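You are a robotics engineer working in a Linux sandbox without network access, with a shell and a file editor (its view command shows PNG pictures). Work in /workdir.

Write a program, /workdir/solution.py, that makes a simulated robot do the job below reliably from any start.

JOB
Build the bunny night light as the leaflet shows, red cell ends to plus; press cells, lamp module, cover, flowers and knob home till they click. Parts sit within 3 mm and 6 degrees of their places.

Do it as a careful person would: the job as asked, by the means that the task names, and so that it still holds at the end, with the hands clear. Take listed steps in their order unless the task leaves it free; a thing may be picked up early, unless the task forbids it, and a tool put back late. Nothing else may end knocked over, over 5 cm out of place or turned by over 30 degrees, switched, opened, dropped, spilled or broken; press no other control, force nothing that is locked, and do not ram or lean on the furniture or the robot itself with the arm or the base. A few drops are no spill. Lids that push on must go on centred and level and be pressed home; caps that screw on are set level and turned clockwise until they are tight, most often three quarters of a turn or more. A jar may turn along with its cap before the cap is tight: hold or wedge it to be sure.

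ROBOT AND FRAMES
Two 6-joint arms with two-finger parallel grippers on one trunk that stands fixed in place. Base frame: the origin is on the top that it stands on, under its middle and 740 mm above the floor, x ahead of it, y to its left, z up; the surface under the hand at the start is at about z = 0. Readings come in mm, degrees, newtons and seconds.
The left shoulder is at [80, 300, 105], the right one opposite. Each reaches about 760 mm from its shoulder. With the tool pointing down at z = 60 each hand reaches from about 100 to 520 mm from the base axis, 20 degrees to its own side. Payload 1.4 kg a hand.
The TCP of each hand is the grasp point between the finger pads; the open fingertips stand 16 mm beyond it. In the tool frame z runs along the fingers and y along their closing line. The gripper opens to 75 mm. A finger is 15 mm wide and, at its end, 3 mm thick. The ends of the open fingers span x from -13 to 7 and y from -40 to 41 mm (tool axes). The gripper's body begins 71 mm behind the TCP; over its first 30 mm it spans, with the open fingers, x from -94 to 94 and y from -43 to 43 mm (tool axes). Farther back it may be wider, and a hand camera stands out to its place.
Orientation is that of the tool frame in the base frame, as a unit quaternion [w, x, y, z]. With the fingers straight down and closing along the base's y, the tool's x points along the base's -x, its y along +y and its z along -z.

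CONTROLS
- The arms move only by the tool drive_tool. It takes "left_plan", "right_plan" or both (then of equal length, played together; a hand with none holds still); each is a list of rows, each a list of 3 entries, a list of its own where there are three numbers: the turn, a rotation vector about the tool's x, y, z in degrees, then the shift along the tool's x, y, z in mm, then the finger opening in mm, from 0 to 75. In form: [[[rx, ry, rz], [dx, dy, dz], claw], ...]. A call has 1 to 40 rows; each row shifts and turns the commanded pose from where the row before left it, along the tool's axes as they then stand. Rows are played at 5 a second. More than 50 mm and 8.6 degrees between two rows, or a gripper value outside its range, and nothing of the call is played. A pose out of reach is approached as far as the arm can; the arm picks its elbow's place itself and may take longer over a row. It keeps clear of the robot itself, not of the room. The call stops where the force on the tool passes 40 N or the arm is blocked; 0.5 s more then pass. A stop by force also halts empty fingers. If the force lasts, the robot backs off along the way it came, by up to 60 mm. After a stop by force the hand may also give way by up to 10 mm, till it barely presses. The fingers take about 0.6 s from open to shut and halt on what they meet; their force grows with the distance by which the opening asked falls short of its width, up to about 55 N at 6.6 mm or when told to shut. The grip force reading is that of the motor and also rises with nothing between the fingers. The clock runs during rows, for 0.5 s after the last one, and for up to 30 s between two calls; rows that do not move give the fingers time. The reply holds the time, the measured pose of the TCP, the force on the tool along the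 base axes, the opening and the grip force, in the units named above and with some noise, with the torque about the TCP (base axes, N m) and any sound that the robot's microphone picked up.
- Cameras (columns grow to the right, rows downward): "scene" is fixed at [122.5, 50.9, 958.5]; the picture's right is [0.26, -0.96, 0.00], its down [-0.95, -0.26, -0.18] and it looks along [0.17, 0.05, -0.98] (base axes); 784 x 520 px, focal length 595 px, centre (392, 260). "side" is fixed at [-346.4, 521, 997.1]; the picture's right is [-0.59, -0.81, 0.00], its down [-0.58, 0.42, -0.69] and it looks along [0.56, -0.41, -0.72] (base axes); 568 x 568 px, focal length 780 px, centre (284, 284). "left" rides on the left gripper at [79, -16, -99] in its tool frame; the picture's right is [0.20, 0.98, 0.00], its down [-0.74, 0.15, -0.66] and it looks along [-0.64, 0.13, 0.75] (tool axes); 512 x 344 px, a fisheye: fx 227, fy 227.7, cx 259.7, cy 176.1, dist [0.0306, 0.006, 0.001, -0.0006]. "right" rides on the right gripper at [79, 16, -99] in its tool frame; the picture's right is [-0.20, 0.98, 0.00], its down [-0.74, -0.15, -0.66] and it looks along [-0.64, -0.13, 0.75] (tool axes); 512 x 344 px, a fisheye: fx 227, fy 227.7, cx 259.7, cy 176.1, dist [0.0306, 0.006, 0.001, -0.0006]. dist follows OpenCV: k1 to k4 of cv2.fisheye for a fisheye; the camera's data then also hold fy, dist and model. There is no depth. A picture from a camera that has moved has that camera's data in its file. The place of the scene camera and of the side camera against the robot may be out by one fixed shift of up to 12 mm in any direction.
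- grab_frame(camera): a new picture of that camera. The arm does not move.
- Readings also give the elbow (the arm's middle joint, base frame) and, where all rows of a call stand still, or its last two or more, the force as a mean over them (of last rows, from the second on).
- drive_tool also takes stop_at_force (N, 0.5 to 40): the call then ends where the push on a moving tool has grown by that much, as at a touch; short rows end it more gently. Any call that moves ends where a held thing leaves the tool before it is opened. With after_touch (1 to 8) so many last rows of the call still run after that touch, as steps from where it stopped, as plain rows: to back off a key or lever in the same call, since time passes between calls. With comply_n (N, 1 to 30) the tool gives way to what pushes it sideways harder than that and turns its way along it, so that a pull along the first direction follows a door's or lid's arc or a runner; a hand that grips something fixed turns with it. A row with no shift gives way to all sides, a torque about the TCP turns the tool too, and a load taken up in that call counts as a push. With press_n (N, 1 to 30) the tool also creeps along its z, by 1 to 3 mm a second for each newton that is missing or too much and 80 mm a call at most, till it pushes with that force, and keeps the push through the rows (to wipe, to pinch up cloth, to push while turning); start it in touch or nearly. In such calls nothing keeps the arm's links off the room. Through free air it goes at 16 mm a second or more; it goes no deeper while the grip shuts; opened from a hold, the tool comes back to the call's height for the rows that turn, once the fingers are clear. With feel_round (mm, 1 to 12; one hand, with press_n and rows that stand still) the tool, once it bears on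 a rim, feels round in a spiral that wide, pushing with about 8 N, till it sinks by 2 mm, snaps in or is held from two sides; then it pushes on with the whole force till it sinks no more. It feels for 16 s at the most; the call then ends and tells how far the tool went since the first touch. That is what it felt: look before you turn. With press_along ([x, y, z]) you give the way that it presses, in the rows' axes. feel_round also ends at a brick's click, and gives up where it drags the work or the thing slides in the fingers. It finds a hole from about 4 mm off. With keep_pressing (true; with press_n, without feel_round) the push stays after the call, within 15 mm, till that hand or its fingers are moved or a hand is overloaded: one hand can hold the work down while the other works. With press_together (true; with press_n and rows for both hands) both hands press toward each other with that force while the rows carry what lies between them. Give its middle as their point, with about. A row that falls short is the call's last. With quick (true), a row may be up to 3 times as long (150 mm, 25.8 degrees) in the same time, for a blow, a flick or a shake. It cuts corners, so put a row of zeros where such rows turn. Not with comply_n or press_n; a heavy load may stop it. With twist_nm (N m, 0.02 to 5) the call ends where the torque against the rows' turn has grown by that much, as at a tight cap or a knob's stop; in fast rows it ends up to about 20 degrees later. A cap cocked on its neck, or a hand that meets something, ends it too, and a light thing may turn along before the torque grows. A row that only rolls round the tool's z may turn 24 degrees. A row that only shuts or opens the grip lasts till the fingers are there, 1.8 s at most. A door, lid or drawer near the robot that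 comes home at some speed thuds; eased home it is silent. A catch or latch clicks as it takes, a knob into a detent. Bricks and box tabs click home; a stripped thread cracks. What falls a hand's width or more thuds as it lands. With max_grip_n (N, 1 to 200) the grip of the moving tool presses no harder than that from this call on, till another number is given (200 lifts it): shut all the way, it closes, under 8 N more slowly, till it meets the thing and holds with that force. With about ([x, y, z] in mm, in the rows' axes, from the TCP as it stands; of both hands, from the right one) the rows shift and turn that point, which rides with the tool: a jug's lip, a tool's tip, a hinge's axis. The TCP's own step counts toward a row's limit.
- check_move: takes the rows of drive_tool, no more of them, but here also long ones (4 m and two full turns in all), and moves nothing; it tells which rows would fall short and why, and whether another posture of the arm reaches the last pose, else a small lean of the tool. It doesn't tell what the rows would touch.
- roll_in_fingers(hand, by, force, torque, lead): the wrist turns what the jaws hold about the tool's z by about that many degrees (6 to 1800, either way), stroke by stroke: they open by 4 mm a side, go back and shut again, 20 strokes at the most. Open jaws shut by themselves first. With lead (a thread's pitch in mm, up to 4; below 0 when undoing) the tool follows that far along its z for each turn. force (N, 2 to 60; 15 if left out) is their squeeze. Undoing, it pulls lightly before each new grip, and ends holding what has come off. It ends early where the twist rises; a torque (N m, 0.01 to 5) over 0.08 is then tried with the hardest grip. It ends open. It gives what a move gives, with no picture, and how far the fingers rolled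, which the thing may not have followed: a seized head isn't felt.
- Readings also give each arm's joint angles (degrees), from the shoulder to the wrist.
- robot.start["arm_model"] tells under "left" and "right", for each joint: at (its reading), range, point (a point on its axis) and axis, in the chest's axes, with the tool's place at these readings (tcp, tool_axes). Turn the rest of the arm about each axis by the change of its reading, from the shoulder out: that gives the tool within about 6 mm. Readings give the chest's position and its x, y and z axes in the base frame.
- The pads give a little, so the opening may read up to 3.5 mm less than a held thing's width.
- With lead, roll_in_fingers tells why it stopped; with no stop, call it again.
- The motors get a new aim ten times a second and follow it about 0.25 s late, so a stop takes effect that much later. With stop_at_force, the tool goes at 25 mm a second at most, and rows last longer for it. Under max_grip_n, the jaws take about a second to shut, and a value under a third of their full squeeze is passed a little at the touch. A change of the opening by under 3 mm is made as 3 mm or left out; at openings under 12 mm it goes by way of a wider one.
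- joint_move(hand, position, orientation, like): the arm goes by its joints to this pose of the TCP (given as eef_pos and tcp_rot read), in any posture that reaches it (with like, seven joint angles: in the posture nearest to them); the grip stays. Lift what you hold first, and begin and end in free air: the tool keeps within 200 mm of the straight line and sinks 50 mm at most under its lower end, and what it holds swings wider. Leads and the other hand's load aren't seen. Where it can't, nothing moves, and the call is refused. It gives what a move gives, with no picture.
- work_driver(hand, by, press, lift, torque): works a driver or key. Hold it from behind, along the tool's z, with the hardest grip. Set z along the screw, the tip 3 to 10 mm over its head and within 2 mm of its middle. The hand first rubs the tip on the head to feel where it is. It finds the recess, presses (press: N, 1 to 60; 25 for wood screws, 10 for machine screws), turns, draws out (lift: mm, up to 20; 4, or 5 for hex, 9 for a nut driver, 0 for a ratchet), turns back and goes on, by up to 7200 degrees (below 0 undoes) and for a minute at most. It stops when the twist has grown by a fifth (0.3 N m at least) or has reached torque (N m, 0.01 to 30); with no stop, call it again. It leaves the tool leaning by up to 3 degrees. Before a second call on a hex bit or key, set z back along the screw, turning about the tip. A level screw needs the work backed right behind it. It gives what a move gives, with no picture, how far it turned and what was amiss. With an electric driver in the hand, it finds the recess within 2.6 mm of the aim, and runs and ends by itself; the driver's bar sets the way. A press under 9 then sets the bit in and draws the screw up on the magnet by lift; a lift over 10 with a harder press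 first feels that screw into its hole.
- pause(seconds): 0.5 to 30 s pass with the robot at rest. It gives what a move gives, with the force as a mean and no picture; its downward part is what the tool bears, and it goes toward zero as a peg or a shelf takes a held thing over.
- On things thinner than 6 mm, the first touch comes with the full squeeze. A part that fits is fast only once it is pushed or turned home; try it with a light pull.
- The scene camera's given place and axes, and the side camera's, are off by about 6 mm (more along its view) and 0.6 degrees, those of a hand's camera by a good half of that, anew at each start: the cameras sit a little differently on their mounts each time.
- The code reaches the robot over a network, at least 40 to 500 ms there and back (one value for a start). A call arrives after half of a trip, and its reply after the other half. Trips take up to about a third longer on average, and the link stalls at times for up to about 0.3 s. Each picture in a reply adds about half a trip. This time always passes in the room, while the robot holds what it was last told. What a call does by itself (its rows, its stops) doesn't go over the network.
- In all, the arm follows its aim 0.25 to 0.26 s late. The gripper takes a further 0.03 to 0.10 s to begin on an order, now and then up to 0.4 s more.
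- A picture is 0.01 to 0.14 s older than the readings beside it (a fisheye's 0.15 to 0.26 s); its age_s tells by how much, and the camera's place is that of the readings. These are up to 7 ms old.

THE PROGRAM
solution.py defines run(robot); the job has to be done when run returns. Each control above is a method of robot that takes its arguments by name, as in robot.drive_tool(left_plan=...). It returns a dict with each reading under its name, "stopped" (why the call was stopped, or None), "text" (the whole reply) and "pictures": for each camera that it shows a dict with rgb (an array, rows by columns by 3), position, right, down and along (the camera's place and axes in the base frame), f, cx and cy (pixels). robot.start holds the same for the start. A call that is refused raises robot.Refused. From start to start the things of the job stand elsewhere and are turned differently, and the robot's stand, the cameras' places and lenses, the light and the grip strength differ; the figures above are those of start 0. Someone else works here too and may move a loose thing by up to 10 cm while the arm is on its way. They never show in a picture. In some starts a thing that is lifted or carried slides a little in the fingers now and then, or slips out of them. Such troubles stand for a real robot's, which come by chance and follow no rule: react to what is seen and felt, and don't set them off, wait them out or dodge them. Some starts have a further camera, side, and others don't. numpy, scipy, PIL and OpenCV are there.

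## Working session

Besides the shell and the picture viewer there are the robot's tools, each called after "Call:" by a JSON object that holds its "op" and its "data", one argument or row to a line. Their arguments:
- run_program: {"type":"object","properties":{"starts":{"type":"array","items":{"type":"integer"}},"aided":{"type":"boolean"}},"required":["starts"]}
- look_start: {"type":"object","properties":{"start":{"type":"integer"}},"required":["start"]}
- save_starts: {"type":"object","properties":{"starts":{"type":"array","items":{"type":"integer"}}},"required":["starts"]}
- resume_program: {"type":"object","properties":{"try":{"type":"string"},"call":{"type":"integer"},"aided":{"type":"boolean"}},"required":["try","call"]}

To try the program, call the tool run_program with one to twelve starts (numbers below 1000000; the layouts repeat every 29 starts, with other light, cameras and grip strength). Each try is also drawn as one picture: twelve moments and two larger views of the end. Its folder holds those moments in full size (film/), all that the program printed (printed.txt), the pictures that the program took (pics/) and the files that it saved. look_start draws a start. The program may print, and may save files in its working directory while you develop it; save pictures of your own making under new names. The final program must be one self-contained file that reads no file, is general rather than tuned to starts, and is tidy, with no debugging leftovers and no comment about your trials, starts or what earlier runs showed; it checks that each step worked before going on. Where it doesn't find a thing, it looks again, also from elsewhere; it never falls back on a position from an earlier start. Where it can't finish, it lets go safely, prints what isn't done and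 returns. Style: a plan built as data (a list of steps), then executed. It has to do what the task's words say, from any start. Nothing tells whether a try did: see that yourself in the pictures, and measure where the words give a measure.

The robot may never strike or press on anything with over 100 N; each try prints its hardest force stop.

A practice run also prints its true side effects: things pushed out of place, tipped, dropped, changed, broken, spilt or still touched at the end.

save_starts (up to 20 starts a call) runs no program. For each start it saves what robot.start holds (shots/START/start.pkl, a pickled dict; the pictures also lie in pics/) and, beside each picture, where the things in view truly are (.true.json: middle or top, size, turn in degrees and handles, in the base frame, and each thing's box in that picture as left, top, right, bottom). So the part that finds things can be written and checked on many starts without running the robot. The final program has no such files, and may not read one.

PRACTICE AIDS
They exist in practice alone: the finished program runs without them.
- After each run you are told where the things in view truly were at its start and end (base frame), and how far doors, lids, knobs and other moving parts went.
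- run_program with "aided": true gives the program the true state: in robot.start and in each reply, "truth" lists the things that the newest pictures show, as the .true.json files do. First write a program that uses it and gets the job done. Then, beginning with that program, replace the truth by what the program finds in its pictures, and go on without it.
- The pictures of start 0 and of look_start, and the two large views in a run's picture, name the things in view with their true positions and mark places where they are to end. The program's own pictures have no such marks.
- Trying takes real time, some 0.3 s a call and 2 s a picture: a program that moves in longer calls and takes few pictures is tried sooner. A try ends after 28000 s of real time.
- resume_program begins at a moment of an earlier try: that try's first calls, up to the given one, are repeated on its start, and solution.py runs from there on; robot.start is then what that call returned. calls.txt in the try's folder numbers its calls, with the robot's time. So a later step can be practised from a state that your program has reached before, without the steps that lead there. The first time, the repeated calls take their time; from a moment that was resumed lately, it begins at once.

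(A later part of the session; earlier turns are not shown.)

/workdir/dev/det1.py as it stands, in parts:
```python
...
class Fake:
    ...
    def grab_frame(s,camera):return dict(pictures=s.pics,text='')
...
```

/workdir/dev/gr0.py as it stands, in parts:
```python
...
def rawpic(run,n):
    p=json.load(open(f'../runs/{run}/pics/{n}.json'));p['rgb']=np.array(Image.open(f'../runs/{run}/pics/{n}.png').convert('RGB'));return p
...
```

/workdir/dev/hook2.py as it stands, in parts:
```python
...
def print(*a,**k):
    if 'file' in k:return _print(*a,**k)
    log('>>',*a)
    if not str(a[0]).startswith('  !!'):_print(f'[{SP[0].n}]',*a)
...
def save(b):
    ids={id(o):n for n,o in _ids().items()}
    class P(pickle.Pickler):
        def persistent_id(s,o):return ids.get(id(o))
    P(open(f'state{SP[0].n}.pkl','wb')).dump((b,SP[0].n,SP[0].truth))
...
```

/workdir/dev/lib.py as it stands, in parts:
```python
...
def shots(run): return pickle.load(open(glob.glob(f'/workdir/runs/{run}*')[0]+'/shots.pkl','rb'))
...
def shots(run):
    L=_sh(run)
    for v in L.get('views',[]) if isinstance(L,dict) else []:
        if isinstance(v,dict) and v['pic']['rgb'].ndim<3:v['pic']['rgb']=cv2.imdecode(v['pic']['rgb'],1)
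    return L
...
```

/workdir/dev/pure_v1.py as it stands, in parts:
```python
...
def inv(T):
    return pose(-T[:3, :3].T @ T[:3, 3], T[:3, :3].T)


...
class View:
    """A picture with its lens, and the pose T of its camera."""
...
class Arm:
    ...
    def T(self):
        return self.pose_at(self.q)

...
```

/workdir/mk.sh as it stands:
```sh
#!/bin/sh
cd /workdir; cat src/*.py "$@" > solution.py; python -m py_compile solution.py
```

View /workdir/dev/v.png

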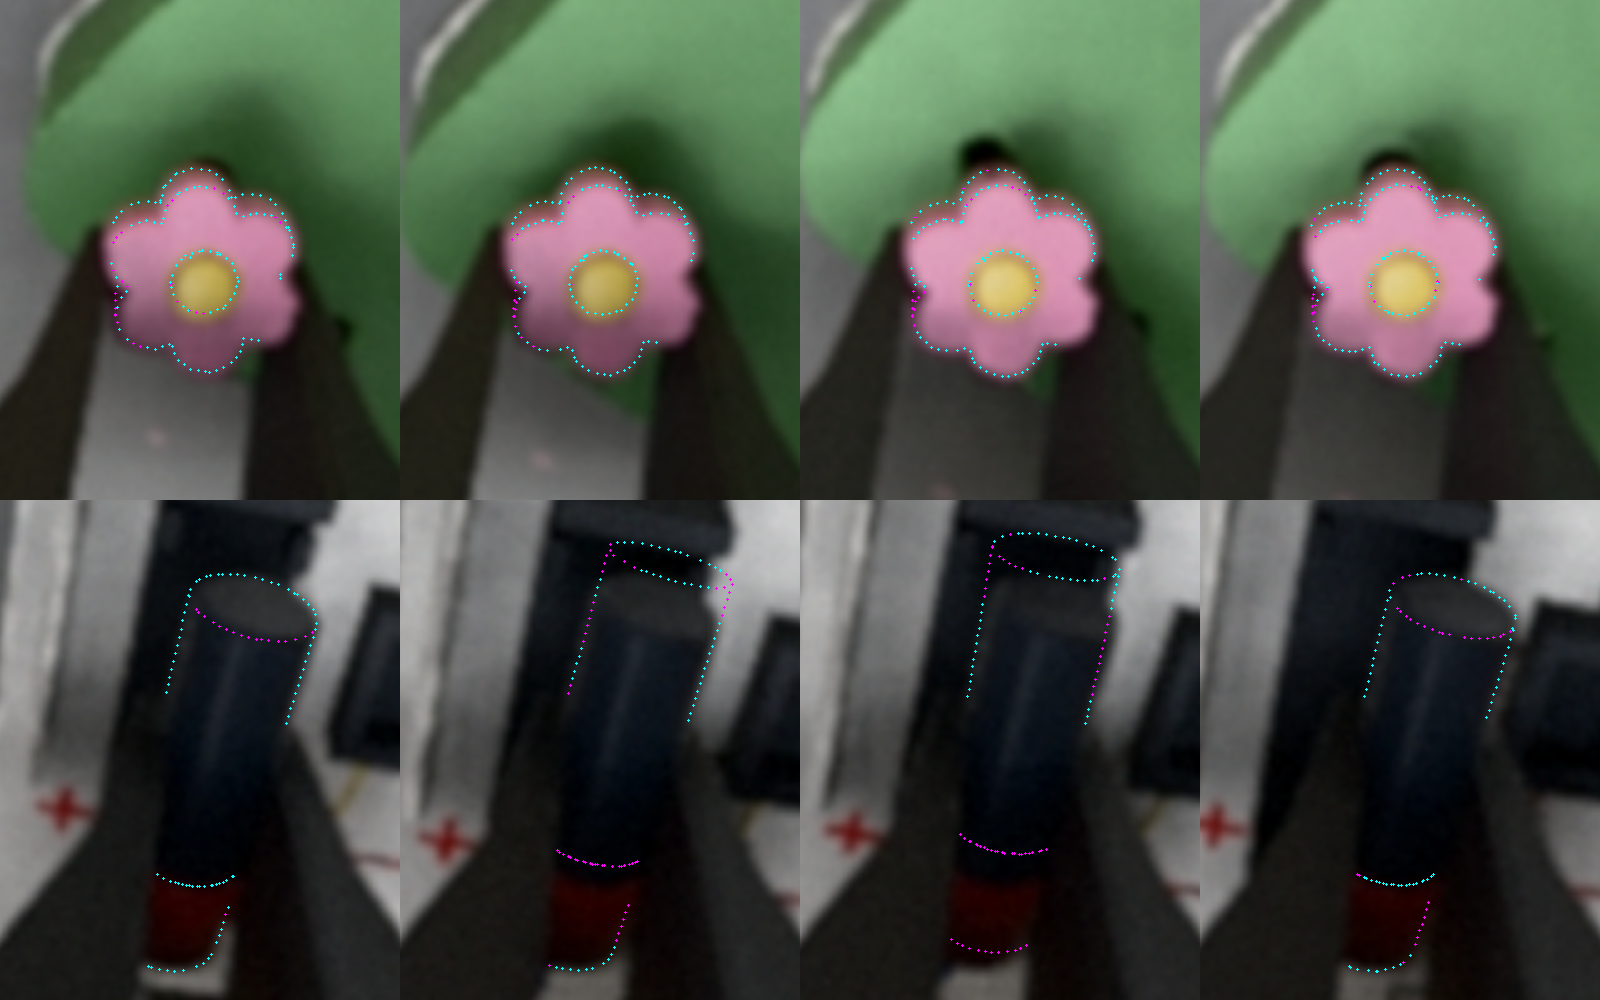

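```bash
cd /workdir && awk 'NR>=26&&NR<=125{printf "%s:%s:%s ", $1,$2,substr($4,1,1)}' runs/038_start222/calls.txt | fold -w 220; grep -n "^CELL" -A3 src/b_models.py; cat > solution.py <<'E'
def run(robot):
    s=robot.start
    print({k:s[k] for k in ('left_eef_pos','left_force','left_opening')}, s['text'][-200:])
    r=robot.grab_frame(camera='left')
    for t in r['truth']:
        if 'cell' in t['name'] or 'base' in t['name']:print(t['name'],t['centre'],t['yaw'],t.get('tilt'))
E
for r in runs/03[0-9]_*/log.txt runs/028*/log.txt; do grep -E "PICK|picked|press" $r | grep -A2 "\] cell" | grep -E "picked|press" | sed 's/.*picked//; s/.*press/ press/; s/ ang.*F/ F/' | paste - - ; done | tr -s ' ' | sed 's/\[ /[/g' | sort -k7 -n | head -14
```

```text
26:73.5:g 27:76.6:d 28:76.7:g 29:78.2:d 30:79.4:d 31:84.6:d 32:84.8:g 33:87.7:d 34:90.2:d 35:90.3:g 36:93.2:d 37:93.3:g 38:96.6:d 39:99.1:d 40:101.5:d 41:104.2:d 42:105.8:d 43:107.4:d 44:110.7:d 45:112.7:d 46:115.4:d 47:
117.8:d 48:117.9:g 49:120.8:d 50:123.2:d 51:125.7:d 52:125.8:g 53:128.7:d 54:131.2:d 55:131.3:g 56:134.6:d 57:137.0:d 58:139.7:d 59:141.3:d 60:143.0:d 61:146.0:d 62:148.0:d 63:150.7:d 64:153.1:d 65:155.6:d 66:155.7:g 67:
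158.6:d 68:161.1:d 69:163.5:d 70:163.7:g 71:167.2:d 72:169.7:d 73:172.1:d 74:174.8:d 75:176.5:d 76:178.1:d 77:181.2:d 78:183.2:d 79:185.9:d 80:188.3:d 81:190.8:d 82:190.9:g 83:193.8:d 84:196.2:d 85:198.7:d 86:198.8:g 87:
201.8:d 88:201.9:g 89:205.5:d 90:207.9:d 91:210.4:d 92:213.0:d 93:214.7:d 94:216.3:d 95:219.3:d 96:221.4:d 97:222.8:d 98:229.5:d 99:229.6:g 100:232.8:d 101:235.4:d 102:236.4:d 103:237.8:d 104:241.8:d 105:241.9:g 106:245.
5:d 107:245.6:g 108:249.5:d 109:249.6:g 110:251.1:d 111:252.1:d 112:257.9:d 113:258.0:g 114:262.9:d 115:263.1:g 116:265.8:d 117:270.1:d 118:270.2:g 119:273.1:d 120:275.6:d 121:275.7:g 122:279.0:d 123:281.4:d 124:283.9:d 
125:286.5:d 160:CELL = Kind("cell", cell_solids(),
161-            pinches=(Pinch((0, 0, 7), 13.5, 4.5, (0, 180)), Pinch((0, 0, 7), 50, 4.5, (90, -90), makeshift=True),
162-                     *(Pinch((x, 0, 7), 13.5, 4.5, (0, 180), makeshift=True) for x in (-16, 16))),
163-            clear=20, entry=8, sunk=7.5, play=0.8)
 w 12.8 grip err [-0.7 0. -1.2 -0.1 -0.4 -0.2]	 press True off [-2.2 -1.7 -1.7] F [-1.2, -0.9, 10.2] w 12.8
 w 12.9 grip err [-1.6 0. -1.1 -0.1 -0.3 0.1]	 press True off [-1.1 -2. -1.6] F [-0.5, 0.0, 11.2] w 12.9
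 w 12.7 grip err [-0.3 0. -0.9 -0.1 0.1 -0.2]	 press True off [-0.4 -1. -0.9] F [0.8, 0.2, 13.0] w 12.7
 w 12.9 grip err [0.6 -0. -0.9 0. 0.1 0.2]	 press True off [-1.7 -0.4 -0.6] F [0.3, -0.6, 12.6] w 12.9
 w 12.9 grip err [-1. -0. -0.8 0.1 -0.1 0.2]	 press True off [-0.3 0.5 -1.6] F [-0.1, -1.8, 10.5] w 12.9
 w 12.9 grip err [0.7 0. -0.8 -0.1 0. 0.2]	 press True off [-1. 0.8 -3. ] F [-0.6, 0.2, 20.1] w 12.9
 w 12.9 grip err [-0.2 -0. -0.7 0. -0. 0.1]	 press True off [-0.9 1.1 -2.6] F [-0.6, -2.7, 12.2] w 12.9
 w 12.7 grip err [-0.5 0. -0.6 -0.1 -0.1 0.3]	 press True off [-1.3 -1.4 -1. ] F [-1.1, 1.1, 12.3] w 12.7
 w 13.0 grip err [-0.5 -0. -0.6 0.1 0.1 -0.4]	 press True off [1.1 -0.6 -2.5] F [-0.9, -0.9, 11.0] w 13.0
 w 12.7 grip err [-0.3 0. -0.4 -0.3 -0. -0.1]	 press True off [-0.7 -1.3 -0.8] F [-0.9, 0.5, 11.7] w 12.7
 w 12.9 grip err [1. -0. -0.4 0.3 -0. 0.1]	 press True off [-1.1 1.8 -2.4] F [-0.2, 0.6, 14.9] w 12.9
 w 12.6 grip err [0.5 0. -0.3 -0. 0.3 0. ]	 press True off [-1.4 -0.1 -1.8] F [0.2, 0.0, 12.9] w 12.6
 w 12.8 grip err [0.8 -0. -0.3 0.1 -0.2 0.2]	 press True off [-1. 0.8 -1.7] F [1.5, 0.4, 14.0] w 12.8
 w 13.0 grip err [0.8 0. -0.3 -0.1 0.1 0.1]	 press True off [-1.1 -0.1 -2.2] F [0.2, -0.5, 11.8] w 13.0
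```

Call:
{"op": "resume_program", "data": {
  "try": "038_start222",
  "call": 43,
  "aided": true
}}

```text
start 222: the program ran to its end; ended at 108 s after 1 calls; force stops 0; side effects: nl base is still touched; nl cell2 is still touched; picture: runs/040_start222/film.png
truly, at the start (base frame, mm): night light base middle [279.0, 92.0, 29.0], turned -80.0 degrees; yellow diffuser middle [360.0, -148.0, 27.0], turned -82.0 degrees; hollow bunny shade middle [370.0, 266.0, 47.0], turned 105.0 degrees; battery cell middle [269.0, -58.0, 16.0], turned -83.0 degrees; battery cell middle [314.0, -53.0, 16.0], turned -83.0 degrees; lamp module middle [295.0, -150.0, 25.0], turned -83.0 degrees; green lamp cover middle [352.0, 401.0, 32.0], turned -94.0 degrees; wooden dimmer knob middle [369.0, -81.0, 18.0], turned -83.0 degrees; pink flower peg middle [420.0, -35.0, 16.0], turned -83.0 degrees; pink flower peg middle [427.0, -90.0, 16.0], turned -83.0 degrees; pink flower peg middle [433.0, -145.0, 16.0], turned -83.0 degrees; night light cover board middle [313.0, 330.0, 5.0], turned -85.0 degrees; night light fittings board middle [350.0, -104.0, 6.0], turned -83.0 degrees; night light leaflet middle [585.0, 141.0, 133.0], turned -91.0 degrees
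truly, at the end (base frame, mm): night light base middle [279.0, 92.0, 29.0], turned -80.0 degrees; yellow diffuser middle [360.0, -148.0, 27.0], turned -82.0 degrees; hollow bunny shade middle [370.0, 266.0, 47.0], turned 105.0 degrees; battery cell middle [310.0, 97.0, 25.0], turned -80.0 degrees; battery cell middle [249.0, 87.0, 27.0], turned -81.0 degrees; lamp module middle [295.0, -150.0, 25.0], turned -84.0 degrees; green lamp cover middle [352.0, 401.0, 32.0], turned -94.0 degrees; wooden dimmer knob middle [370.0, -81.0, 18.0], turned -84.0 degrees; pink flower peg middle [422.0, -36.0, 16.0], turned -84.0 degrees; pink flower peg middle [428.0, -90.0, 16.0], turned -84.0 degrees; pink flower peg middle [434.0, -145.0, 16.0], turned -84.0 degrees; night light fittings board middle [351.0, -104.0, 6.0], turned -84.0 degrees; night light cover board middle [313.0, 330.0, 5.0], turned -85.0 degrees; night light leaflet middle [585.0, 141.0, 133.0], turned -91.0 degrees
{'left_eef_pos': [244.8, 91.2, 31.6], 'left_force': [-1.9, -1.1, 29.2], 'left_opening': 13.1} w: [35.1, -259.0, 360.0]
left joints allow a turn about the tool's z of: [90.0, -150.0]
chest position: [-0.1, 0.0, 105.0]
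chest axes: [[1.0, 0.0, 0.0002], [0.0, 1.0, 0.0001], [-0.0002, -0.0001, 1.0]]
night light base [279.0, 92.0, 29.0] -80.0 0
battery cell [310.0, 97.0, 25.0] -80.0 2
battery cell [249.0, 87.0, 27.0] -81.0 6
```

```bash
cd /workdir && ./mk.sh; sed -n '/^101 /,/^113 /p' runs/039_start77777/log.txt | cut -c1-170; cd dev; cat > gr2.py <<'E'
import glob,re,sys,numpy as np
np.set_printoptions(precision=1,suppress=True,linewidth=200)
R={}
for f in sorted(glob.glob('../runs/0*/log.txt')):
    if f[8:11]<sys.argv[1] or f[8:11] in('029','031'):continue
    k=None
    for l in open(f):
        m=re.search(r'PICK.*\] (cell|lamp|cover|flower|knob|diffuser|bunny)',l)
        if m:k=m[1]
        m=re.search(r' j \[(.*?)\]',l)
        if m:j=np.array(m[1].split(),float)
        m=re.search(r'picked w \S+ grip err \[(.*?)\]',l)
        if m:g=np.array(m[1].split(),float);R.setdefault(k,[]).append([*g[:3],j[2],np.nan]);first=True
        m=re.search(r'ERR \[(.*?)\]',l)
        if m and first:R[k][-1][-1]=float(m[1].split()[2]);first=False
for k,r in R.items():
    r=np.array(r);print(k,len(r),'z err pct',np.percentile(r[:,2],[0,5,25,50,75,95,100]),'x',np.percentile(r[:,0],[0,5,50,95,100]),'jump z',np.percentile(r[:,3],[0,5,50,95,100]),'true-est',np.nanpercentile(r[:,4],[5,50,95]))
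E
python3 gr2.py 028; sed -n 121,126p ../src/b_models.py; grep -n "rise" ../src/g_ways.py
```

```text
101  248.7 DONE cover [281.7  94.3  36.9] y-84 t0 TRUE [280  94  37] y-84 t0 | base [281.7  94.3  28.9] y-84 t0 TRUE [280  94  29] y-84 t0
101  248.7 PICK left effort 20 tool [ 0. -0. -1.] flower [419.7 -42.5  16. ] y33 t0 TRUE [419 -43  16] y-86 t0
104  258.4   look#24 l j [0.1 0.5 0. ] fitt80 base71 flow65 flow81 flow80 knob79 
106  261.4   look#25 l j [-0.5 -0.7  0.9] fitt79 base71 flow85 flow74 flow86 knob57 
108  263.9   picked w 20.4 grip err [-0.3 -0.1  5.5  0.3 -0.2  0. ]
108  263.9 INSERT base [281.7  94.5  28.9] y-84 t0 TRUE [280  94  29] y-84 t0
110  271.1   look#26 l j [-0.3  1.1  0.6] fitt100 mat100 base86 flow63 flow57 diff100 knob91 bunn74 | held 0.87/70 ERR [0.6 0.8 0.9] y0 t0/1
112  274.1   look#27 l j [0.4 0.1 0.1] fitt100 mat100 base80 flow69 flow66 diff96 knob100 bunn82 | held 0.83/71 ERR [-0.1  0.4  0.8] y1 t0/0
114  279.6   rest -1.0 off [-0.5 -0.1  6. ] ang [0.1 0.1 0.1] F [0.6, -0.8, 1.5] w 20.4
115  282.1 >>   !! 115 282.1 ['heard: snap']
115  282.1   press True off [-1.7 -0.6 -0.5] ang [-0.5  0.2 -0. ] F [-0.7, 0.8, 13.7] w 20.4
116  284.9   rest 0.4 off [-0.5  0.2  0.4] ang [-0.1 -0.1  0.1] F [0.6, -0.4, 3.2] w 20.4
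116  284.9   let go off [-0.5  0.2  0.4] ang [-0.1 -0.1  0.1] F [0.6, -0.4, 3.2] w 20.4
118  287.2 DONE flower [240.4 141.9  53. ] y36 t0 TRUE [239 142  53] y-84 t0 | base [281.8  94.   28.9] y-84 t0 TRUE [280  94  29] y-84 t0
118  287.2 PICK right effort 14 tool [ 0. -0. -1.] flower [ 426.5 -152.8   16. ] y35 t0 TRUE [ 425 -152   16] y-86 t0
121  304.5   look#28 r j [-0.   0.   1.7] fitt88 flow85 flow87 diff87 knob94 
123  307.7   look#29 r j [-0.1  0.   0.3] fitt97 flow82 flow75 diff89 
125  310.3   picked w 20.4 grip err [ 1.3  0.1  2.1 -0.2  0.1 -0. ]
125  310.3 INSERT base [281.8  93.9  28.9] y-84 t0 TRUE [280  94  29] y-84 t0
127  318.2   look#30 r j [-0.2  0.4 -1.4] fitt100 mat99 base73 bunn82 | held 0.78/76 ERR [0.5 0.5 0.4] y-1 t0/2
130  323.7   look#31 r j [-0.  -0.  -0.1] fitt100 mat99 base70 bunn88 | held 0.81/75 ERR [0.3 0.5 0.1] y-0 t0/2
133  332.1   rest -2.2 off [-0.8  0.3  4.8] ang [-0.3 -0.1 -0. ] F [-0.6, -2.9, -0.9] w 20.4
134  335.5 >>   !! 134 335.5 ['heard: snap']
134  335.5   press True off [-1.7  0.1 -2.1] ang [-0.1  0.2  0.2] F [0.2, -1.3, 11.8] w 20.4
135  338.7   rest -0.1 off [ 0.1  0.1 -0.1] ang [ 0.1 -0.2  0.1] F [0.1, 0.1, 1.7] w 20.4
135  338.7   let go off [ 0.1  0.1 -0.1] ang [ 0.1 -0.2  0.1] F [0.1, 0.1, 1.7] w 20.4
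137  341.0 DONE flower [236.7 108.2  53. ] y96 t0 TRUE [235 108  53] y-24 t1 | base [281.7  94.   28.9] y-84 t0 TRUE [280  94  29] y-84 t0
137  341.0 PICK right effort 7 tool [ 0. -0. -1.] flower [423.2 -97.7  16. ] y35 t0 TRUE [422 -98  16] y-86 t0
140  352.8   look#32 r j [0.1 1.  0.8] fitt100 flow90 diff97 knob80 
142  355.7   look#33 r j [-0.4 -0.2  0.1] fitt100 flow89 diff90 knob73 
144  358.5   picked w 21.0 grip err [-1.3  0.  -0.6 -0.1 -0.   0.4]
144  358.5 INSERT base [281.6  93.8  28.9] y-84 t0 TRUE [280  94  29] y-84 t0
146  366.8   look#34 r j [-0.8  0.7 -0.7] fitt100 mat100 base73 | held 0.72/74 ERR [ 1.2 -0.7  0.6] y-1 t0/1
150  374.8   look#35 r j [ 0.2  0.  -0.2] fitt100 mat100 base68 | held 0.60/73 ERR [ 1.  -0.6  0.9] y-0 t0/0
152  380.9   rest -1.0 off [-0.2  1.   6. ] ang [0.1 0.1 0.3] F [-0.3, -0.3, 2.2] w 21.0
153  384.2 >>   !! 153 384.2 ['heard: snap']
153  384.2   press True off [-1.3  1.4 -1.4] ang [0.3 0.2 0.1] F [-0.7, -1.8, 12.4] w 21.0
154  387.2   rest 0.4 off [-0.6  1.3  0.4] ang [0.1 0.  0.1] F [0.3, 0.9, 2.5] w 21.0
154  387.2   let go off [-0.6  1.3  0.4] ang [0.1 0.  0.1] F [0.3, 0.9, 2.5] w 21.0
156  389.8 DONE flower [240.1  75.3  52.9] y156 t0 TRUE [239  75  53] y35 t0 | base [281.6  93.9  28.9] y-84 t0 TRUE [280  94  29] y-84 t0
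156  389.8 PICK right effort 0 tool [-0. -0. -1.] knob [365.9 -86.6  17.6] y3 t0 TRUE [365 -86  18] y-86 t0
158  396.9   look#36 r j [-0.   0.3  0.6] fitt100 base73 diff92 knob80 
160  400.0   look#37 r j [ 0.2 -0.3 -0. ] fitt100 base63 diff94 knob73 
162  402.6   picked w 20.9 grip err [-0.4  0.   1.3 -0.1 -0.   0.3]
162  402.6 INSERT base [281.4  94.   28.9] y-84 t0 TRUE [280  94  29] y-84 t0
164  408.5   look#38 r j [-0.4 -0.2 -1. ] fitt97 mat96 base89 | held 0.87/52 ERR [ 0.4 -0.5 -0. ] y0 t0/0
167  413.8   look#39 r j [-0.1  0.4  0.3] fitt96 mat96 base90 | held 0.90/50 ERR [ 0.6 -0.   0.1] y0 t0/0
169  416.8   look#40 r j [ 0.1  0.  -0.2] fitt95 mat95 base90 | held 0.92/51 ERR [ 0.7 -0.4  0.1] y0 t0/0
172  424.7   rest -5.9 off [ 0.2 -1.2  5.1] ang [-0.6 -0.2  0. ] F [-1.2, 0.4, 0.1] w 20.9
173  428.1 >>   !! 173 428.1 ['heard: snap']
173  428.1   press True off [ 0.8 -1.3 -1.3] ang [-0.2 -0.5  0. ] F [1.1, -0.7, 12.9] w 20.9
174  430.9   rest 0.5 off [ 0.7 -0.1  0.5] ang [ 0.1 -0.3  0.2] F [1.1, -0.2, 4.6] w 20.9
174  430.9   let go off [ 0.7 -0.1  0.5] ang [ 0.1 -0.3  0.2] F [1.1, -0.2, 4.6] w 20.9
176  433.2 DONE knob [252.7  42.5  55.4] y-24 t0 TRUE [252  42  56] y-113 t0 | base [281.5  93.9  28.9] y-84 t0 TRUE [280  94  29] y-84 t0
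176  433.2 PICK right effort 2 tool [-0. -0. -1.] diffuser [ 352.6 -152.8   26.5] y-7 t0 TRUE [ 352 -152   27] y-84 t0
178  438.2   look#41 r j [-0.3  0.2  0.8] fitt100 base50 diff97 
180  441.4   look#42 r j [ 0.1 -0.5  0.2] fitt100 diff94 
182  444.3   look#43 r j [ 0.4 -0.3  0.2] fitt100 diff97 
184  447.4   picked w 24.6 grip err [-0.4 -0.1  0.3  0.3  0.1 -0.4]
184  447.4 INSERT base [281.5  93.9  28.9] y-84 t0 TRUE [280  94  29] y-84 t0
186  455.2   look#44 r j [-0.1  1.2 -0.5] fitt97 mat54 base92 | held 1.00/42 ERR [-0.5 -0.6 -0.2] y0 t1/0
189  460.5   look#45 r j [ 0.3 -0.9 -0.1] fitt100 mat62 base89 | held 1.00/42 ERR [-0.5 -0.1  0.2] y0 t0/0
195  477.1   rest -6.5 off [ 0.7 -1.5  0.3] ang [-0.5  0.3 -0. ] F [-0.5, -1.6, -0.4] w 24.6
196  480.0   rest -0.5 off [ 0.1 -0.9 -0.5] ang [-0.   0.1 -0.2] F [0.7, -0.7, 0.8] w 24.6
196  480.0   let go off [ 0.1 -0.9 -0.5] ang [-0.   0.1 -0.2] F [0.7, -0.7, 0.8] w 24.6
199  482.6   look#46 r j [-0.6  0.6 -1.9] fitt100 mat54 base90 diff97 
199  482.6 DONE diffuser [281.4  93.9  63.4] y-54 t0 TRUE [280  94  64] y-125 t0 | base [281.4  93.9  28.9] y-84 t0 TRUE [280  94  29] y-84 t0
199  482.6 PICK left effort 28 tool [ 0.3  0.1 -0.9] bunny [185.  237.6  46.2] y75 t19 TRUE [184 237  45] y77 t20
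203  505.5   look#47 l j [-1.8  0.5 -1.1] fitt92 mat98 base80 bunn82 
205  509.1   look#48 l j [ 0.2  0.6 -0.2] fitt93 mat100 base77 bunn75 
207  513.6   picked w 34.3 grip err [-0.8 -0.   0.2 -0.  -0.1 -0.1]
207  513.6 SET DOWN [229.1 349.9   9. ] 0
209  519.3   look#49 l j [ 0.3  0.5 -0. ] mat100 base64 | held 0.84/105 ERR [ 0.3  0.9 -0.6] y1 t2/1 GRIP [-0.4 -1.2  1.6  1.8  0.3 -0.3]
211  524.9   rest -0.3 off [-54.1 254.8 -37.4] ang [  0.3   0.3 128.9] F [-0.3, 0.1, 0.5] w 34.3
211  524.9   let go off [-54.1 254.8 -37.4] ang [  0.3   0.3 128.9] F [-0.3, 0.1, 0.5] w 34.3
213  527.9 PICK left effort 0 tool [ 0.  0. -1.] bunny [226.9 340.3  47.5] y75 t0 TRUE [224 339  47] y76 t0
216  540.1   look#50 l j [0.  0.5 0. ] mat98 bunn74 
218  546.4   look#51 l j [ 0.8 -0.5 -0.3] mat100 bunn61 
220  550.5   picked w 42.7 grip err [-0.1  0.   0.1 -0.1 -0.1  0.4]
220  550.5 INSERT base [281.6  93.3  29. ] y-84 t0 TRUE [280  94  29] y-84 t0
222  558.9   look#52 l j [ 0.1 -0.3  0.1] fitt100 mat100 base73 | held 0.74/108 ERR [ 0.7  0.1 -0.1] y-1 t1/0
226  566.9   look#53 l j [0.3 0.  0.2] fitt93 mat88 base79 | held 0.79/111 ERR [1.1 0.3 0.2] y-1 t0/0
229  575.5   rest -3.8 off [ 0.1 -1.9 17.2] ang [-0.2  0.2 -0.2] F [0.7, -0.3, -0.4] w 42.7
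230  577.9   rest -4.1 off [-0.2 -1.  11.1] ang [-0.1  0.2 -0. ] F [-0.3, -0.8, -0.9] w 42.7
231  580.3   rest -5.0 off [-0.2 -1.9  4. ] ang [-0.2  0.3 -0. ] F [1.0, -0.7, -0.4] w 42.7
232  582.6   rest -2.0 off [ 0.6 -1.2  0.1] ang [-0.4  0.2 -0.1] F [0.1, -0.4, 1.7] w 42.7
233  585.0   rest 0.1 off [ 0.2 -1.9  0.1] ang [-0.2  0.2  0.1] F [0.6, -0.2, 1.0] w 42.7
237  594.9   let go off [ 0.6 -0.   0.1] ang [-0.4 -0.3 -0. ] F [0.0, -1.1, 0.3] w 42.7
240  598.7   look#54 l j [-0.6 -0.8 -0.1] fitt98 mat100 base83 bunn91 
240  598.7 DONE bunny [280.4 102.9  98. ] y-84 t0 TRUE [279 104  98] y-85 t0 | base [281.7  93.2  29. ] y-84 t0 TRUE [280  94  29] y-84 t0
241  606.8 >> The night light is built.
241  606.8 cpu 49.558726041
cell 56 z err pct [-1.2 -0.9 -0.2  0.2  0.8  2.3  4.2] x [-1.7 -1.2  0.   1.1  1.2] jump z [-0.5 -0.3 -0.1  0.3  0.4] true-est [-1.  -0.5  0.3]
lamp 28 z err pct [-1.2 -0.8 -0.4 -0.2  0.1  0.9  1. ] x [-1.3 -1.3 -0.1  0.8  1.5] jump z [-0.7 -0.5 -0.1  0.1  0.2] true-est [-0.1  0.3  1. ]
cover 29 z err pct [-0.8 -0.5 -0.3  0.   0.9  1.5  3.1] x [-1.6 -1.2  0.7  1.4  1.9] jump z [-0.6 -0.3  0.   0.6  0.8] true-est [-0.5  0.7  2.1]
flower 84 z err pct [-1.8 -1.2 -0.5  0.5  1.2  2.9  5.5] x [-1.7 -1.4  0.1  1.5  2.2] jump z [-1.1 -0.3  0.1  0.4  1.1] true-est [0.5 1.  1.8]
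knob 28 z err pct [-1.5 -1.2 -0.3  0.2  1.3  2.5  3.1] x [-1.4 -1.3 -0.2  1.4  1.9] jump z [-0.2 -0.2 -0.   0.4  0.7] true-est [0.1 0.7 1.3]
diffuser 28 z err pct [-1.9 -0.7 -0.1  0.2  0.5  1.1  1.8] x [-1.  -0.8 -0.   1.3  2. ] jump z [-0.4 -0.3 -0.   0.3  0.4] true-est [-0.4  0.3  1. ]
bunny 43 z err pct [-0.8 -0.6 -0.2  0.3  1.2  1.9  3.3] x [-1.8 -1.   0.4  1.7  1.8] jump z [-1.  -0.7 -0.1  0.4  0.7] true-est [-0.4  0.3  1.2]
    @functools.lru_cache(maxsize=None)
    def hold(self, rise, side, lean):
        """The tool's pose in the thing's frame."""
        return shift(*self.point) @ turn(z=side) @ turn(y=180 - lean) @ shift(z=self.past - rise - 16)


115:                options = list(itertools.product(pinch.rises, pinch.sides, leans))
```

```bash
cd /workdir && sed -n 1,55p src/b_models.py; ls runs/040_start222/pics; python3 - <<'E'
from PIL import Image
import glob
f=sorted(glob.glob('runs/040_start222/pics/*left.png'))[-1]
a=Image.open(f).convert('RGB').crop((190,70,370,230)).resize((900,800),Image.LANCZOS).point(lambda v:int(255*(v/255)**0.55))
a.save('dev/v.png')
E
```

```text
# ----------------------------------------------------------------------------
# The kit. A thing's origin is the middle of the face that it stands on.
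# ----------------------------------------------------------------------------

WHITE, BLACK, STEEL, WOOD = (220, 220, 219), (52, 55, 60), (190, 190, 194), (190, 165, 127)
RED, BLUE, PINK, GOLD = (205, 62, 58), (75, 105, 145), (220, 141, 172), (222, 190, 100)
GREEN, DARK_GREEN, STALK, SHADOW = (92, 138, 86), (35, 100, 57), (42, 105, 55), (12, 26, 5)

PLATE = 14.0  # the height of the base's plate
DECK = 32.0  # the height of the cover's top
NECK = 45.5  # and of its neck
BOARD = 9.0  # the height of the boards that the parts come on
HOLDERS = (31.0, -31.0)
SHAFT = (48.0, -34.2)
FLOWER_HOLES = ((-52.0, -36.1), (-19.0, -43.2), (14.0, -43.2))


def base_solids():
    solids = []
    for y in HOLDERS:
        wide = (y - 10.4, y + 10.4)
        solids += [(box((-29.8, 29.8), wide, (0, 4)), BLACK),
                   (box((-48.9, -39.9), (y - 1.1, y + 1.1), (0, 0.2)), BLACK)]
        for s in (-1, 1):
            solids.append((box((s * 26.05, s * 29.8), wide, (0, 16)), BLACK))
            solids += [(box((s * 16.2, s * 21.9), (y + t * 7.6, y + t * 10.25), (0, 11)), BLACK) for t in (-1, 1)]
    for x, y in ((44.5, 31.1), (36.9, -46.75)):
        solids += [(box((x - a, x + a), (y - b, y + b), (0, 0.2)), RED) for a, b in ((4.5, 1.1), (1.1, 4.5))]
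    solids += [(stroke((-34.15, 0), end, 1.3, 0.5, 0.8), BLACK) for end in ((-30.3, 25), (-30.3, -25), (-12, 0))]
    solids += [(stroke((37.2, 20), (36.2, -18), 1.3, 0.5, 0.8), RED),
               (box((-12.8, 12.8), (-9.3, 9.3), (0, 9.7)), BLACK),
               (box((-6.7, 6.7), (-6.7, 6.7), (0, 11.6)) + (*SHAFT, 0), BLUE),
               (rod(2.8, 11.6, 44, *SHAFT, n=12), STEEL),
               (slab(75, 60, 16, -PLATE, 0), WHITE)]
    return [(points + (0, 0, PLATE), colour) for points, colour in solids]


def cover_solids():
    holes = [(rod(3.4, DECK, DECK + 0.05, x, y, 16), SHADOW) for x, y in FLOWER_HOLES]
    return holes + [(rod(5.6, DECK, DECK + 0.05, *SHAFT, n=16), SHADOW), (slab(74, 59, 14.4, 0, DECK), GREEN),
                    (rod(19.7, DECK, NECK), GREEN), (rod(13.65, NECK, NECK + 0.05), SHADOW)]


def cell_solids():
    parts = ((6.8, -24.8, 8.9, 24, BLACK), (6.8, 8.9, 23.7, 24, RED), (2.6, 23.7, 25, 12, STEEL))
    return [(rod(r, a, b, n=n)[:, [2, 0, 1]] + (0, 0, 7), colour) for r, a, b, n, colour in parts]


def lamp_solids():
    return [(box((-13, 13), (-9.4, 9.4), (0, 2.4)), DARK_GREEN), (rod(8.1, 2.4, 29.8), WHITE),
            (egg((0, 0, 32.5), (5.0, 5.0, 5.7), n=100), GOLD), (box((-7.8, 7.8), (-4.6, 4.6), (-7.3, 0)), BLACK)]


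059_left.json
059_left.png
```

View /workdir/dev/v.png

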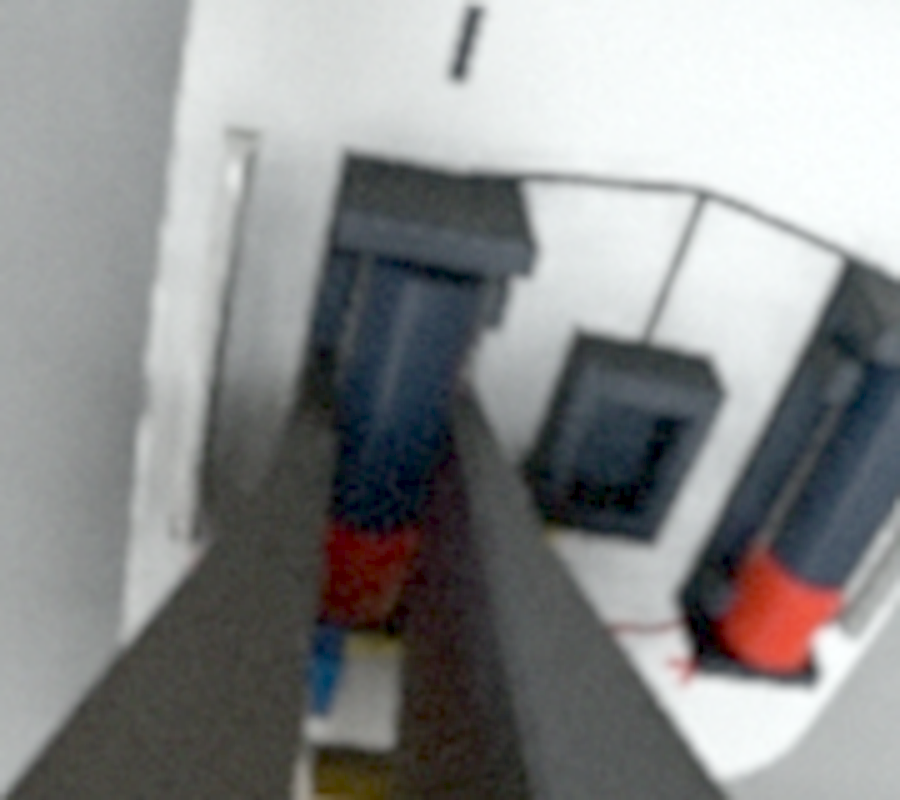

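```bash
cd /workdir && cat > solution.py <<'E'
def run(robot):
    def show(tag,s):
        r=robot.grab_frame(camera='left')
        print(tag,s['left_eef_pos'],s['left_force'],'SNAP' if 'snap' in s['text'] else '',[(t['centre'],t['tilt']) for t in r['truth'] if t['name']=='night light base' or ('cell' in t['name'] and t['centre'][0]<270)])
    show('start',robot.start)
    z=[[0,0,0],[0,0,0],0]
    show('shift',robot.drive_tool(left_plan=[[[0,0,0],[4,0,0],0],z,[[0,0,0],[-1.8,0,0],0],z]))
    for k in range(4):
        show('down',robot.drive_tool(left_plan=[[[0,0,0],[0,0,2],0]]*(8 if k==0 else 3)+[z]))
E
```

```text
(no output)
```

Call:
{"op": "resume_program", "data": {
  "try": "038_start222",
  "call": 36,
  "aided": true
}}

```text
start 222: the program ran to its end; ended at 102 s after 11 calls; force stops 0; side effects: nl cell2 is still touched; picture: runs/041_start222/film.png
truly, at the start (base frame, mm): night light base middle [279.0, 92.0, 29.0], turned -80.0 degrees; yellow diffuser middle [360.0, -148.0, 27.0], turned -82.0 degrees; hollow bunny shade middle [370.0, 266.0, 47.0], turned 105.0 degrees; battery cell middle [269.0, -58.0, 16.0], turned -83.0 degrees; battery cell middle [314.0, -53.0, 16.0], turned -83.0 degrees; lamp module middle [295.0, -150.0, 25.0], turned -83.0 degrees; green lamp cover middle [352.0, 401.0, 32.0], turned -94.0 degrees; wooden dimmer knob middle [369.0, -81.0, 18.0], turned -83.0 degrees; pink flower peg middle [420.0, -35.0, 16.0], turned -83.0 degrees; pink flower peg middle [427.0, -90.0, 16.0], turned -83.0 degrees; pink flower peg middle [433.0, -145.0, 16.0], turned -83.0 degrees; night light cover board middle [313.0, 330.0, 5.0], turned -85.0 degrees; night light fittings board middle [350.0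, -104.0, 6.0], turned -83.0 degrees; night light leaflet middle [585.0, 141.0, 133.0], turned -91.0 degrees
truly, at the end (base frame, mm): night light base middle [279.0, 92.0, 29.0], turned -80.0 degrees; yellow diffuser middle [360.0, -148.0, 27.0], turned -82.0 degrees; hollow bunny shade middle [370.0, 266.0, 47.0], turned 105.0 degrees; battery cell middle [310.0, 97.0, 25.0], turned -80.0 degrees; battery cell middle [249.0, 86.0, 29.0], turned -80.0 degrees; lamp module middle [295.0, -150.0, 25.0], turned -84.0 degrees; green lamp cover middle [352.0, 401.0, 32.0], turned -94.0 degrees; wooden dimmer knob middle [370.0, -81.0, 18.0], turned -84.0 degrees; pink flower peg middle [422.0, -36.0, 16.0], turned -84.0 degrees; pink flower peg middle [428.0, -90.0, 16.0], turned -84.0 degrees; pink flower peg middle [434.0, -145.0, 16.0], turned -84.0 degrees; night light fittings board middle [351.0, -104.0, 6.0], turned -84.0 degrees; night light cover board middle [313.0, 330.0, 5.0], turned -85.0 degrees; night light leaflet middle [585.0, 141.0, 133.0], turned -91.0 degrees
start [247.1, 90.2, 52.7] [-0.3, 0.7, -0.3]  [([279.0, 92.0, 29.0], 0), ([249.0, 86.0, 45.0], 6)]
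shift [248.0, 90.8, 52.7] [0.1, -1.1, -0.3]  [([279.0, 92.0, 29.0], 0), ([249.0, 87.0, 45.0], 6)]
down [247.5, 89.5, 42.5] [0.0, 0.0, 0.2]  [([279.0, 92.0, 29.0], 0), ([250.0, 86.0, 35.0], 6)]
down [247.4, 90.1, 38.4] [-0.6, -1.3, 3.5]  [([279.0, 92.0, 29.0], 0), ([249.0, 86.0, 31.0], 6)]
down [246.8, 89.5, 37.3] [0.2, -0.7, 4.6]  [([279.0, 92.0, 29.0], 0), ([249.0, 86.0, 30.0], 6)]
down [246.5, 89.4, 36.4] [-0.9, -0.9, 9.8]  [([279.0, 92.0, 29.0], 0), ([249.0, 86.0, 29.0], 6)]
```

```bash
cd /workdir && ./mk.sh && cmp solution.py dev/pure_v1.py && echo "pure restored"; cd dev && ./q <<'E'
from gr0 import *
s=shots('039_start222')['views'];A=s[10]['arms']['left']
for run,names in (('038_start222',['011_left','013_left','019_left','024_left','035_left','038_left','043_left','047_left','049_left','069_left','091_left','113_left','148_left','151_left']),):
    for n in names:
        v=View(rawpic(run,n));T=v.T@inv(A['mount']);print(n,T[:3,3],'pitch',np.degrees(np.arcsin(T[2,0])).round(1),'roll',np.degrees(np.arcsin(T[2,1])).round(1))
for i in (2,3,4,5,8,9,10,11):
    v=View(s[i]['pic']);T=v.T@inv(A['mount']);print('ref',i,T[:3,3],'pitch',np.degrees(np.arcsin(T[2,0])).round(1),'roll',np.degrees(np.arcsin(T[2,1])).round(1))
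E
```

```text
pure restored
011_left [271.31 -48.48  51.69] pitch -0.2 roll -3.2
013_left [269.11 -48.06  31.49] pitch -0.1 roll -3.1
019_left [310.22 104.65  69.86] pitch -0.6 roll -2.7
024_left [309.86 104.09  56.75] pitch 0.1 roll -2.7
035_left [314.37 -44.84  52.72] pitch -0.3 roll -2.6
038_left [313.35 -43.4   28.89] pitch -0.2 roll -2.6
043_left [247.36  95.04  64.36] pitch 0.1 roll -2.7
047_left [248.57  94.96  54.5 ] pitch -1.0 roll -3.0
049_left [248.07  94.21  54.77] pitch -1.4 roll -3.2
069_left [242.85  92.95  56.43] pitch -1.4 roll -3.3
091_left [236.61  92.97  55.6 ] pitch -1.2 roll -3.5
113_left [232.3   93.54  55.76] pitch -1.0 roll -3.3
148_left [220.31  93.58  65.95] pitch -0.9 roll -2.5
151_left [221.11  92.57  58.56] pitch -0.8 roll -2.7
ref 2 [270.   -46.38  50.59] pitch 0.3 roll -3.3
ref 3 [269.62 -49.04  29.74] pitch -0.5 roll -3.0
ref 4 [310.67 103.04  65.7 ] pitch -0.9 roll -2.7
ref 5 [310.17 103.38  55.2 ] pitch -0.7 roll -2.4
ref 8 [315.32 -45.41  46.93] pitch 0.0 roll -2.6
ref 9 [313.91 -46.22  29.3 ] pitch -0.5 roll -2.5
ref 10 [248.43  92.21  67.75] pitch -0.8 roll -2.4
ref 11 [247.62  92.75  58.22] pitch 0.3 roll -3.1
```

```bash
cd /workdir && cat > solution.py <<'E'
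def run(robot):
    def show(tag,s):
        r=robot.grab_frame(camera='left')
        print(tag,s['left_eef_pos'],s['left_force'],s['left_opening'],'SNAP' if 'snap' in s['text']+r['text'] else '',[(t['centre'],t['tilt']) for t in r['truth'] if ('cell' in t['name'] and t['centre'][0]<270)])
        return s
    s=show('start',robot.start)
    z0=s['left_eef_pos'][2]
    s=show('open',robot.drive_tool(left_plan=[[[0,0,0],[0,0,0],19]]*3))
    while s['left_eef_pos'][2]<z0+3: s=robot.drive_tool(left_plan=[[[0,0,0],[0,0,-1.5],19]])
    show('up',s)
    s=show('shut',robot.drive_tool(left_plan=[[[0,0,0],[0,0,0],0]]*3))
    for k in range(14):
        s=robot.drive_tool(left_plan=[[[0,0,0],[0,0,2],0]]*2)
        if 'snap' in s['text'] or s['left_force'][2]>26:break
    show('down',s)
E
```

```text
(no output)
```

Call:
{"op": "resume_program", "data": {
  "try": "038_start222",
  "call": 44,
  "aided": true
}}

```text
start 222: the program ran to its end; ended at 125 s after 19 calls; force stops 0; side effects: nl cell2 is still touched; picture: runs/042_start222/film.png
truly, at the start (base frame, mm): night light base middle [279.0, 92.0, 29.0], turned -80.0 degrees; yellow diffuser middle [360.0, -148.0, 27.0], turned -82.0 degrees; hollow bunny shade middle [370.0, 266.0, 47.0], turned 105.0 degrees; battery cell middle [269.0, -58.0, 16.0], turned -83.0 degrees; battery cell middle [314.0, -53.0, 16.0], turned -83.0 degrees; lamp module middle [295.0, -150.0, 25.0], turned -83.0 degrees; green lamp cover middle [352.0, 401.0, 32.0], turned -94.0 degrees; wooden dimmer knob middle [369.0, -81.0, 18.0], turned -83.0 degrees; pink flower peg middle [420.0, -35.0, 16.0], turned -83.0 degrees; pink flower peg middle [427.0, -90.0, 16.0], turned -83.0 degrees; pink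 flower peg middle [433.0, -145.0, 16.0], turned -83.0 degrees; night light cover board middle [313.0, 330.0, 5.0], turned -85.0 degrees; night light fittings board middle [350.0, -104.0, 6.0], turned -83.0 degrees; night light leaflet middle [585.0, 141.0, 133.0], turned -91.0 degrees
truly, at the end (base frame, mm): night light base middle [279.0, 92.0, 29.0], turned -80.0 degrees; yellow diffuser middle [360.0, -148.0, 27.0], turned -82.0 degrees; hollow bunny shade middle [370.0, 266.0, 47.0], turned 105.0 degrees; battery cell middle [309.0, 97.0, 25.0], turned -80.0 degrees; battery cell middle [248.0, 86.0, 26.0], turned -81.0 degrees; lamp module middle [295.0, -150.0, 25.0], turned -84.0 degrees; green lamp cover middle [352.0, 401.0, 32.0], turned -94.0 degrees; wooden dimmer knob middle [370.0, -81.0, 18.0], turned -84.0 degrees; pink flower peg middle [422.0, -36.0, 16.0], turned -84.0 degrees; pink flower peg middle [428.0, -90.0, 16.0], turned -84.0 degrees; pink flower peg middle [434.0, -145.0, 16.0], turned -84.0 degrees; night light fittings board middle [351.0, -104.0, 6.0], turned -84.0 degrees; night light cover board middle [313.0, 330.0, 5.0], turned -85.0 degrees; night light leaflet middle [585.0, 141.0, 133.0], turned -91.0 degrees
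start [246.6, 89.9, 34.6] [-0.1, 0.5, 3.4] 12.9  [([249.0, 87.0, 27.0], 6)]
open [246.2, 90.3, 34.8] [-0.1, 0.0, 1.1] 18.9  [([249.0, 86.0, 27.0], 6)]
up [246.3, 90.2, 38.6] [0.0, 0.8, -1.1] 18.9  [([249.0, 86.0, 27.0], 6)]
shut [246.5, 90.3, 39.3] [-1.2, 1.2, 0.2] 12.9  [([248.0, 86.0, 27.0], 5)]
down [246.3, 89.8, 37.0] [-0.5, -0.3, 10.2] 12.9 SNAP [([248.0, 86.0, 26.0], 5)]
```

```bash
cd /workdir && ./mk.sh && cmp solution.py dev/pure_v1.py && echo "pure restored"
```

```text
pure restored
```

```bash
cd /workdir && python3 - <<'E'
from PIL import Image, ImageDraw
import glob,os
fs=[f for f in sorted(glob.glob('runs/038_start231/pics/*.png')) if not os.path.basename(f).startswith('000')][1:21]
W=Image.new('RGB',(1600,300*5))
for i,f in enumerate(fs):
    im=Image.open(f).convert('RGB')
    im=im.crop((200,110,600,410)) if 'scene' in f else im.crop((100,30,420,270)).resize((400,300))
    ImageDraw.Draw(im).text((4,4),os.path.basename(f),fill='yellow')
    W.paste(im,(400*(i%4),300*(i//4)))
W.save('dev/v.png')
E
```

```text
(no output)
```

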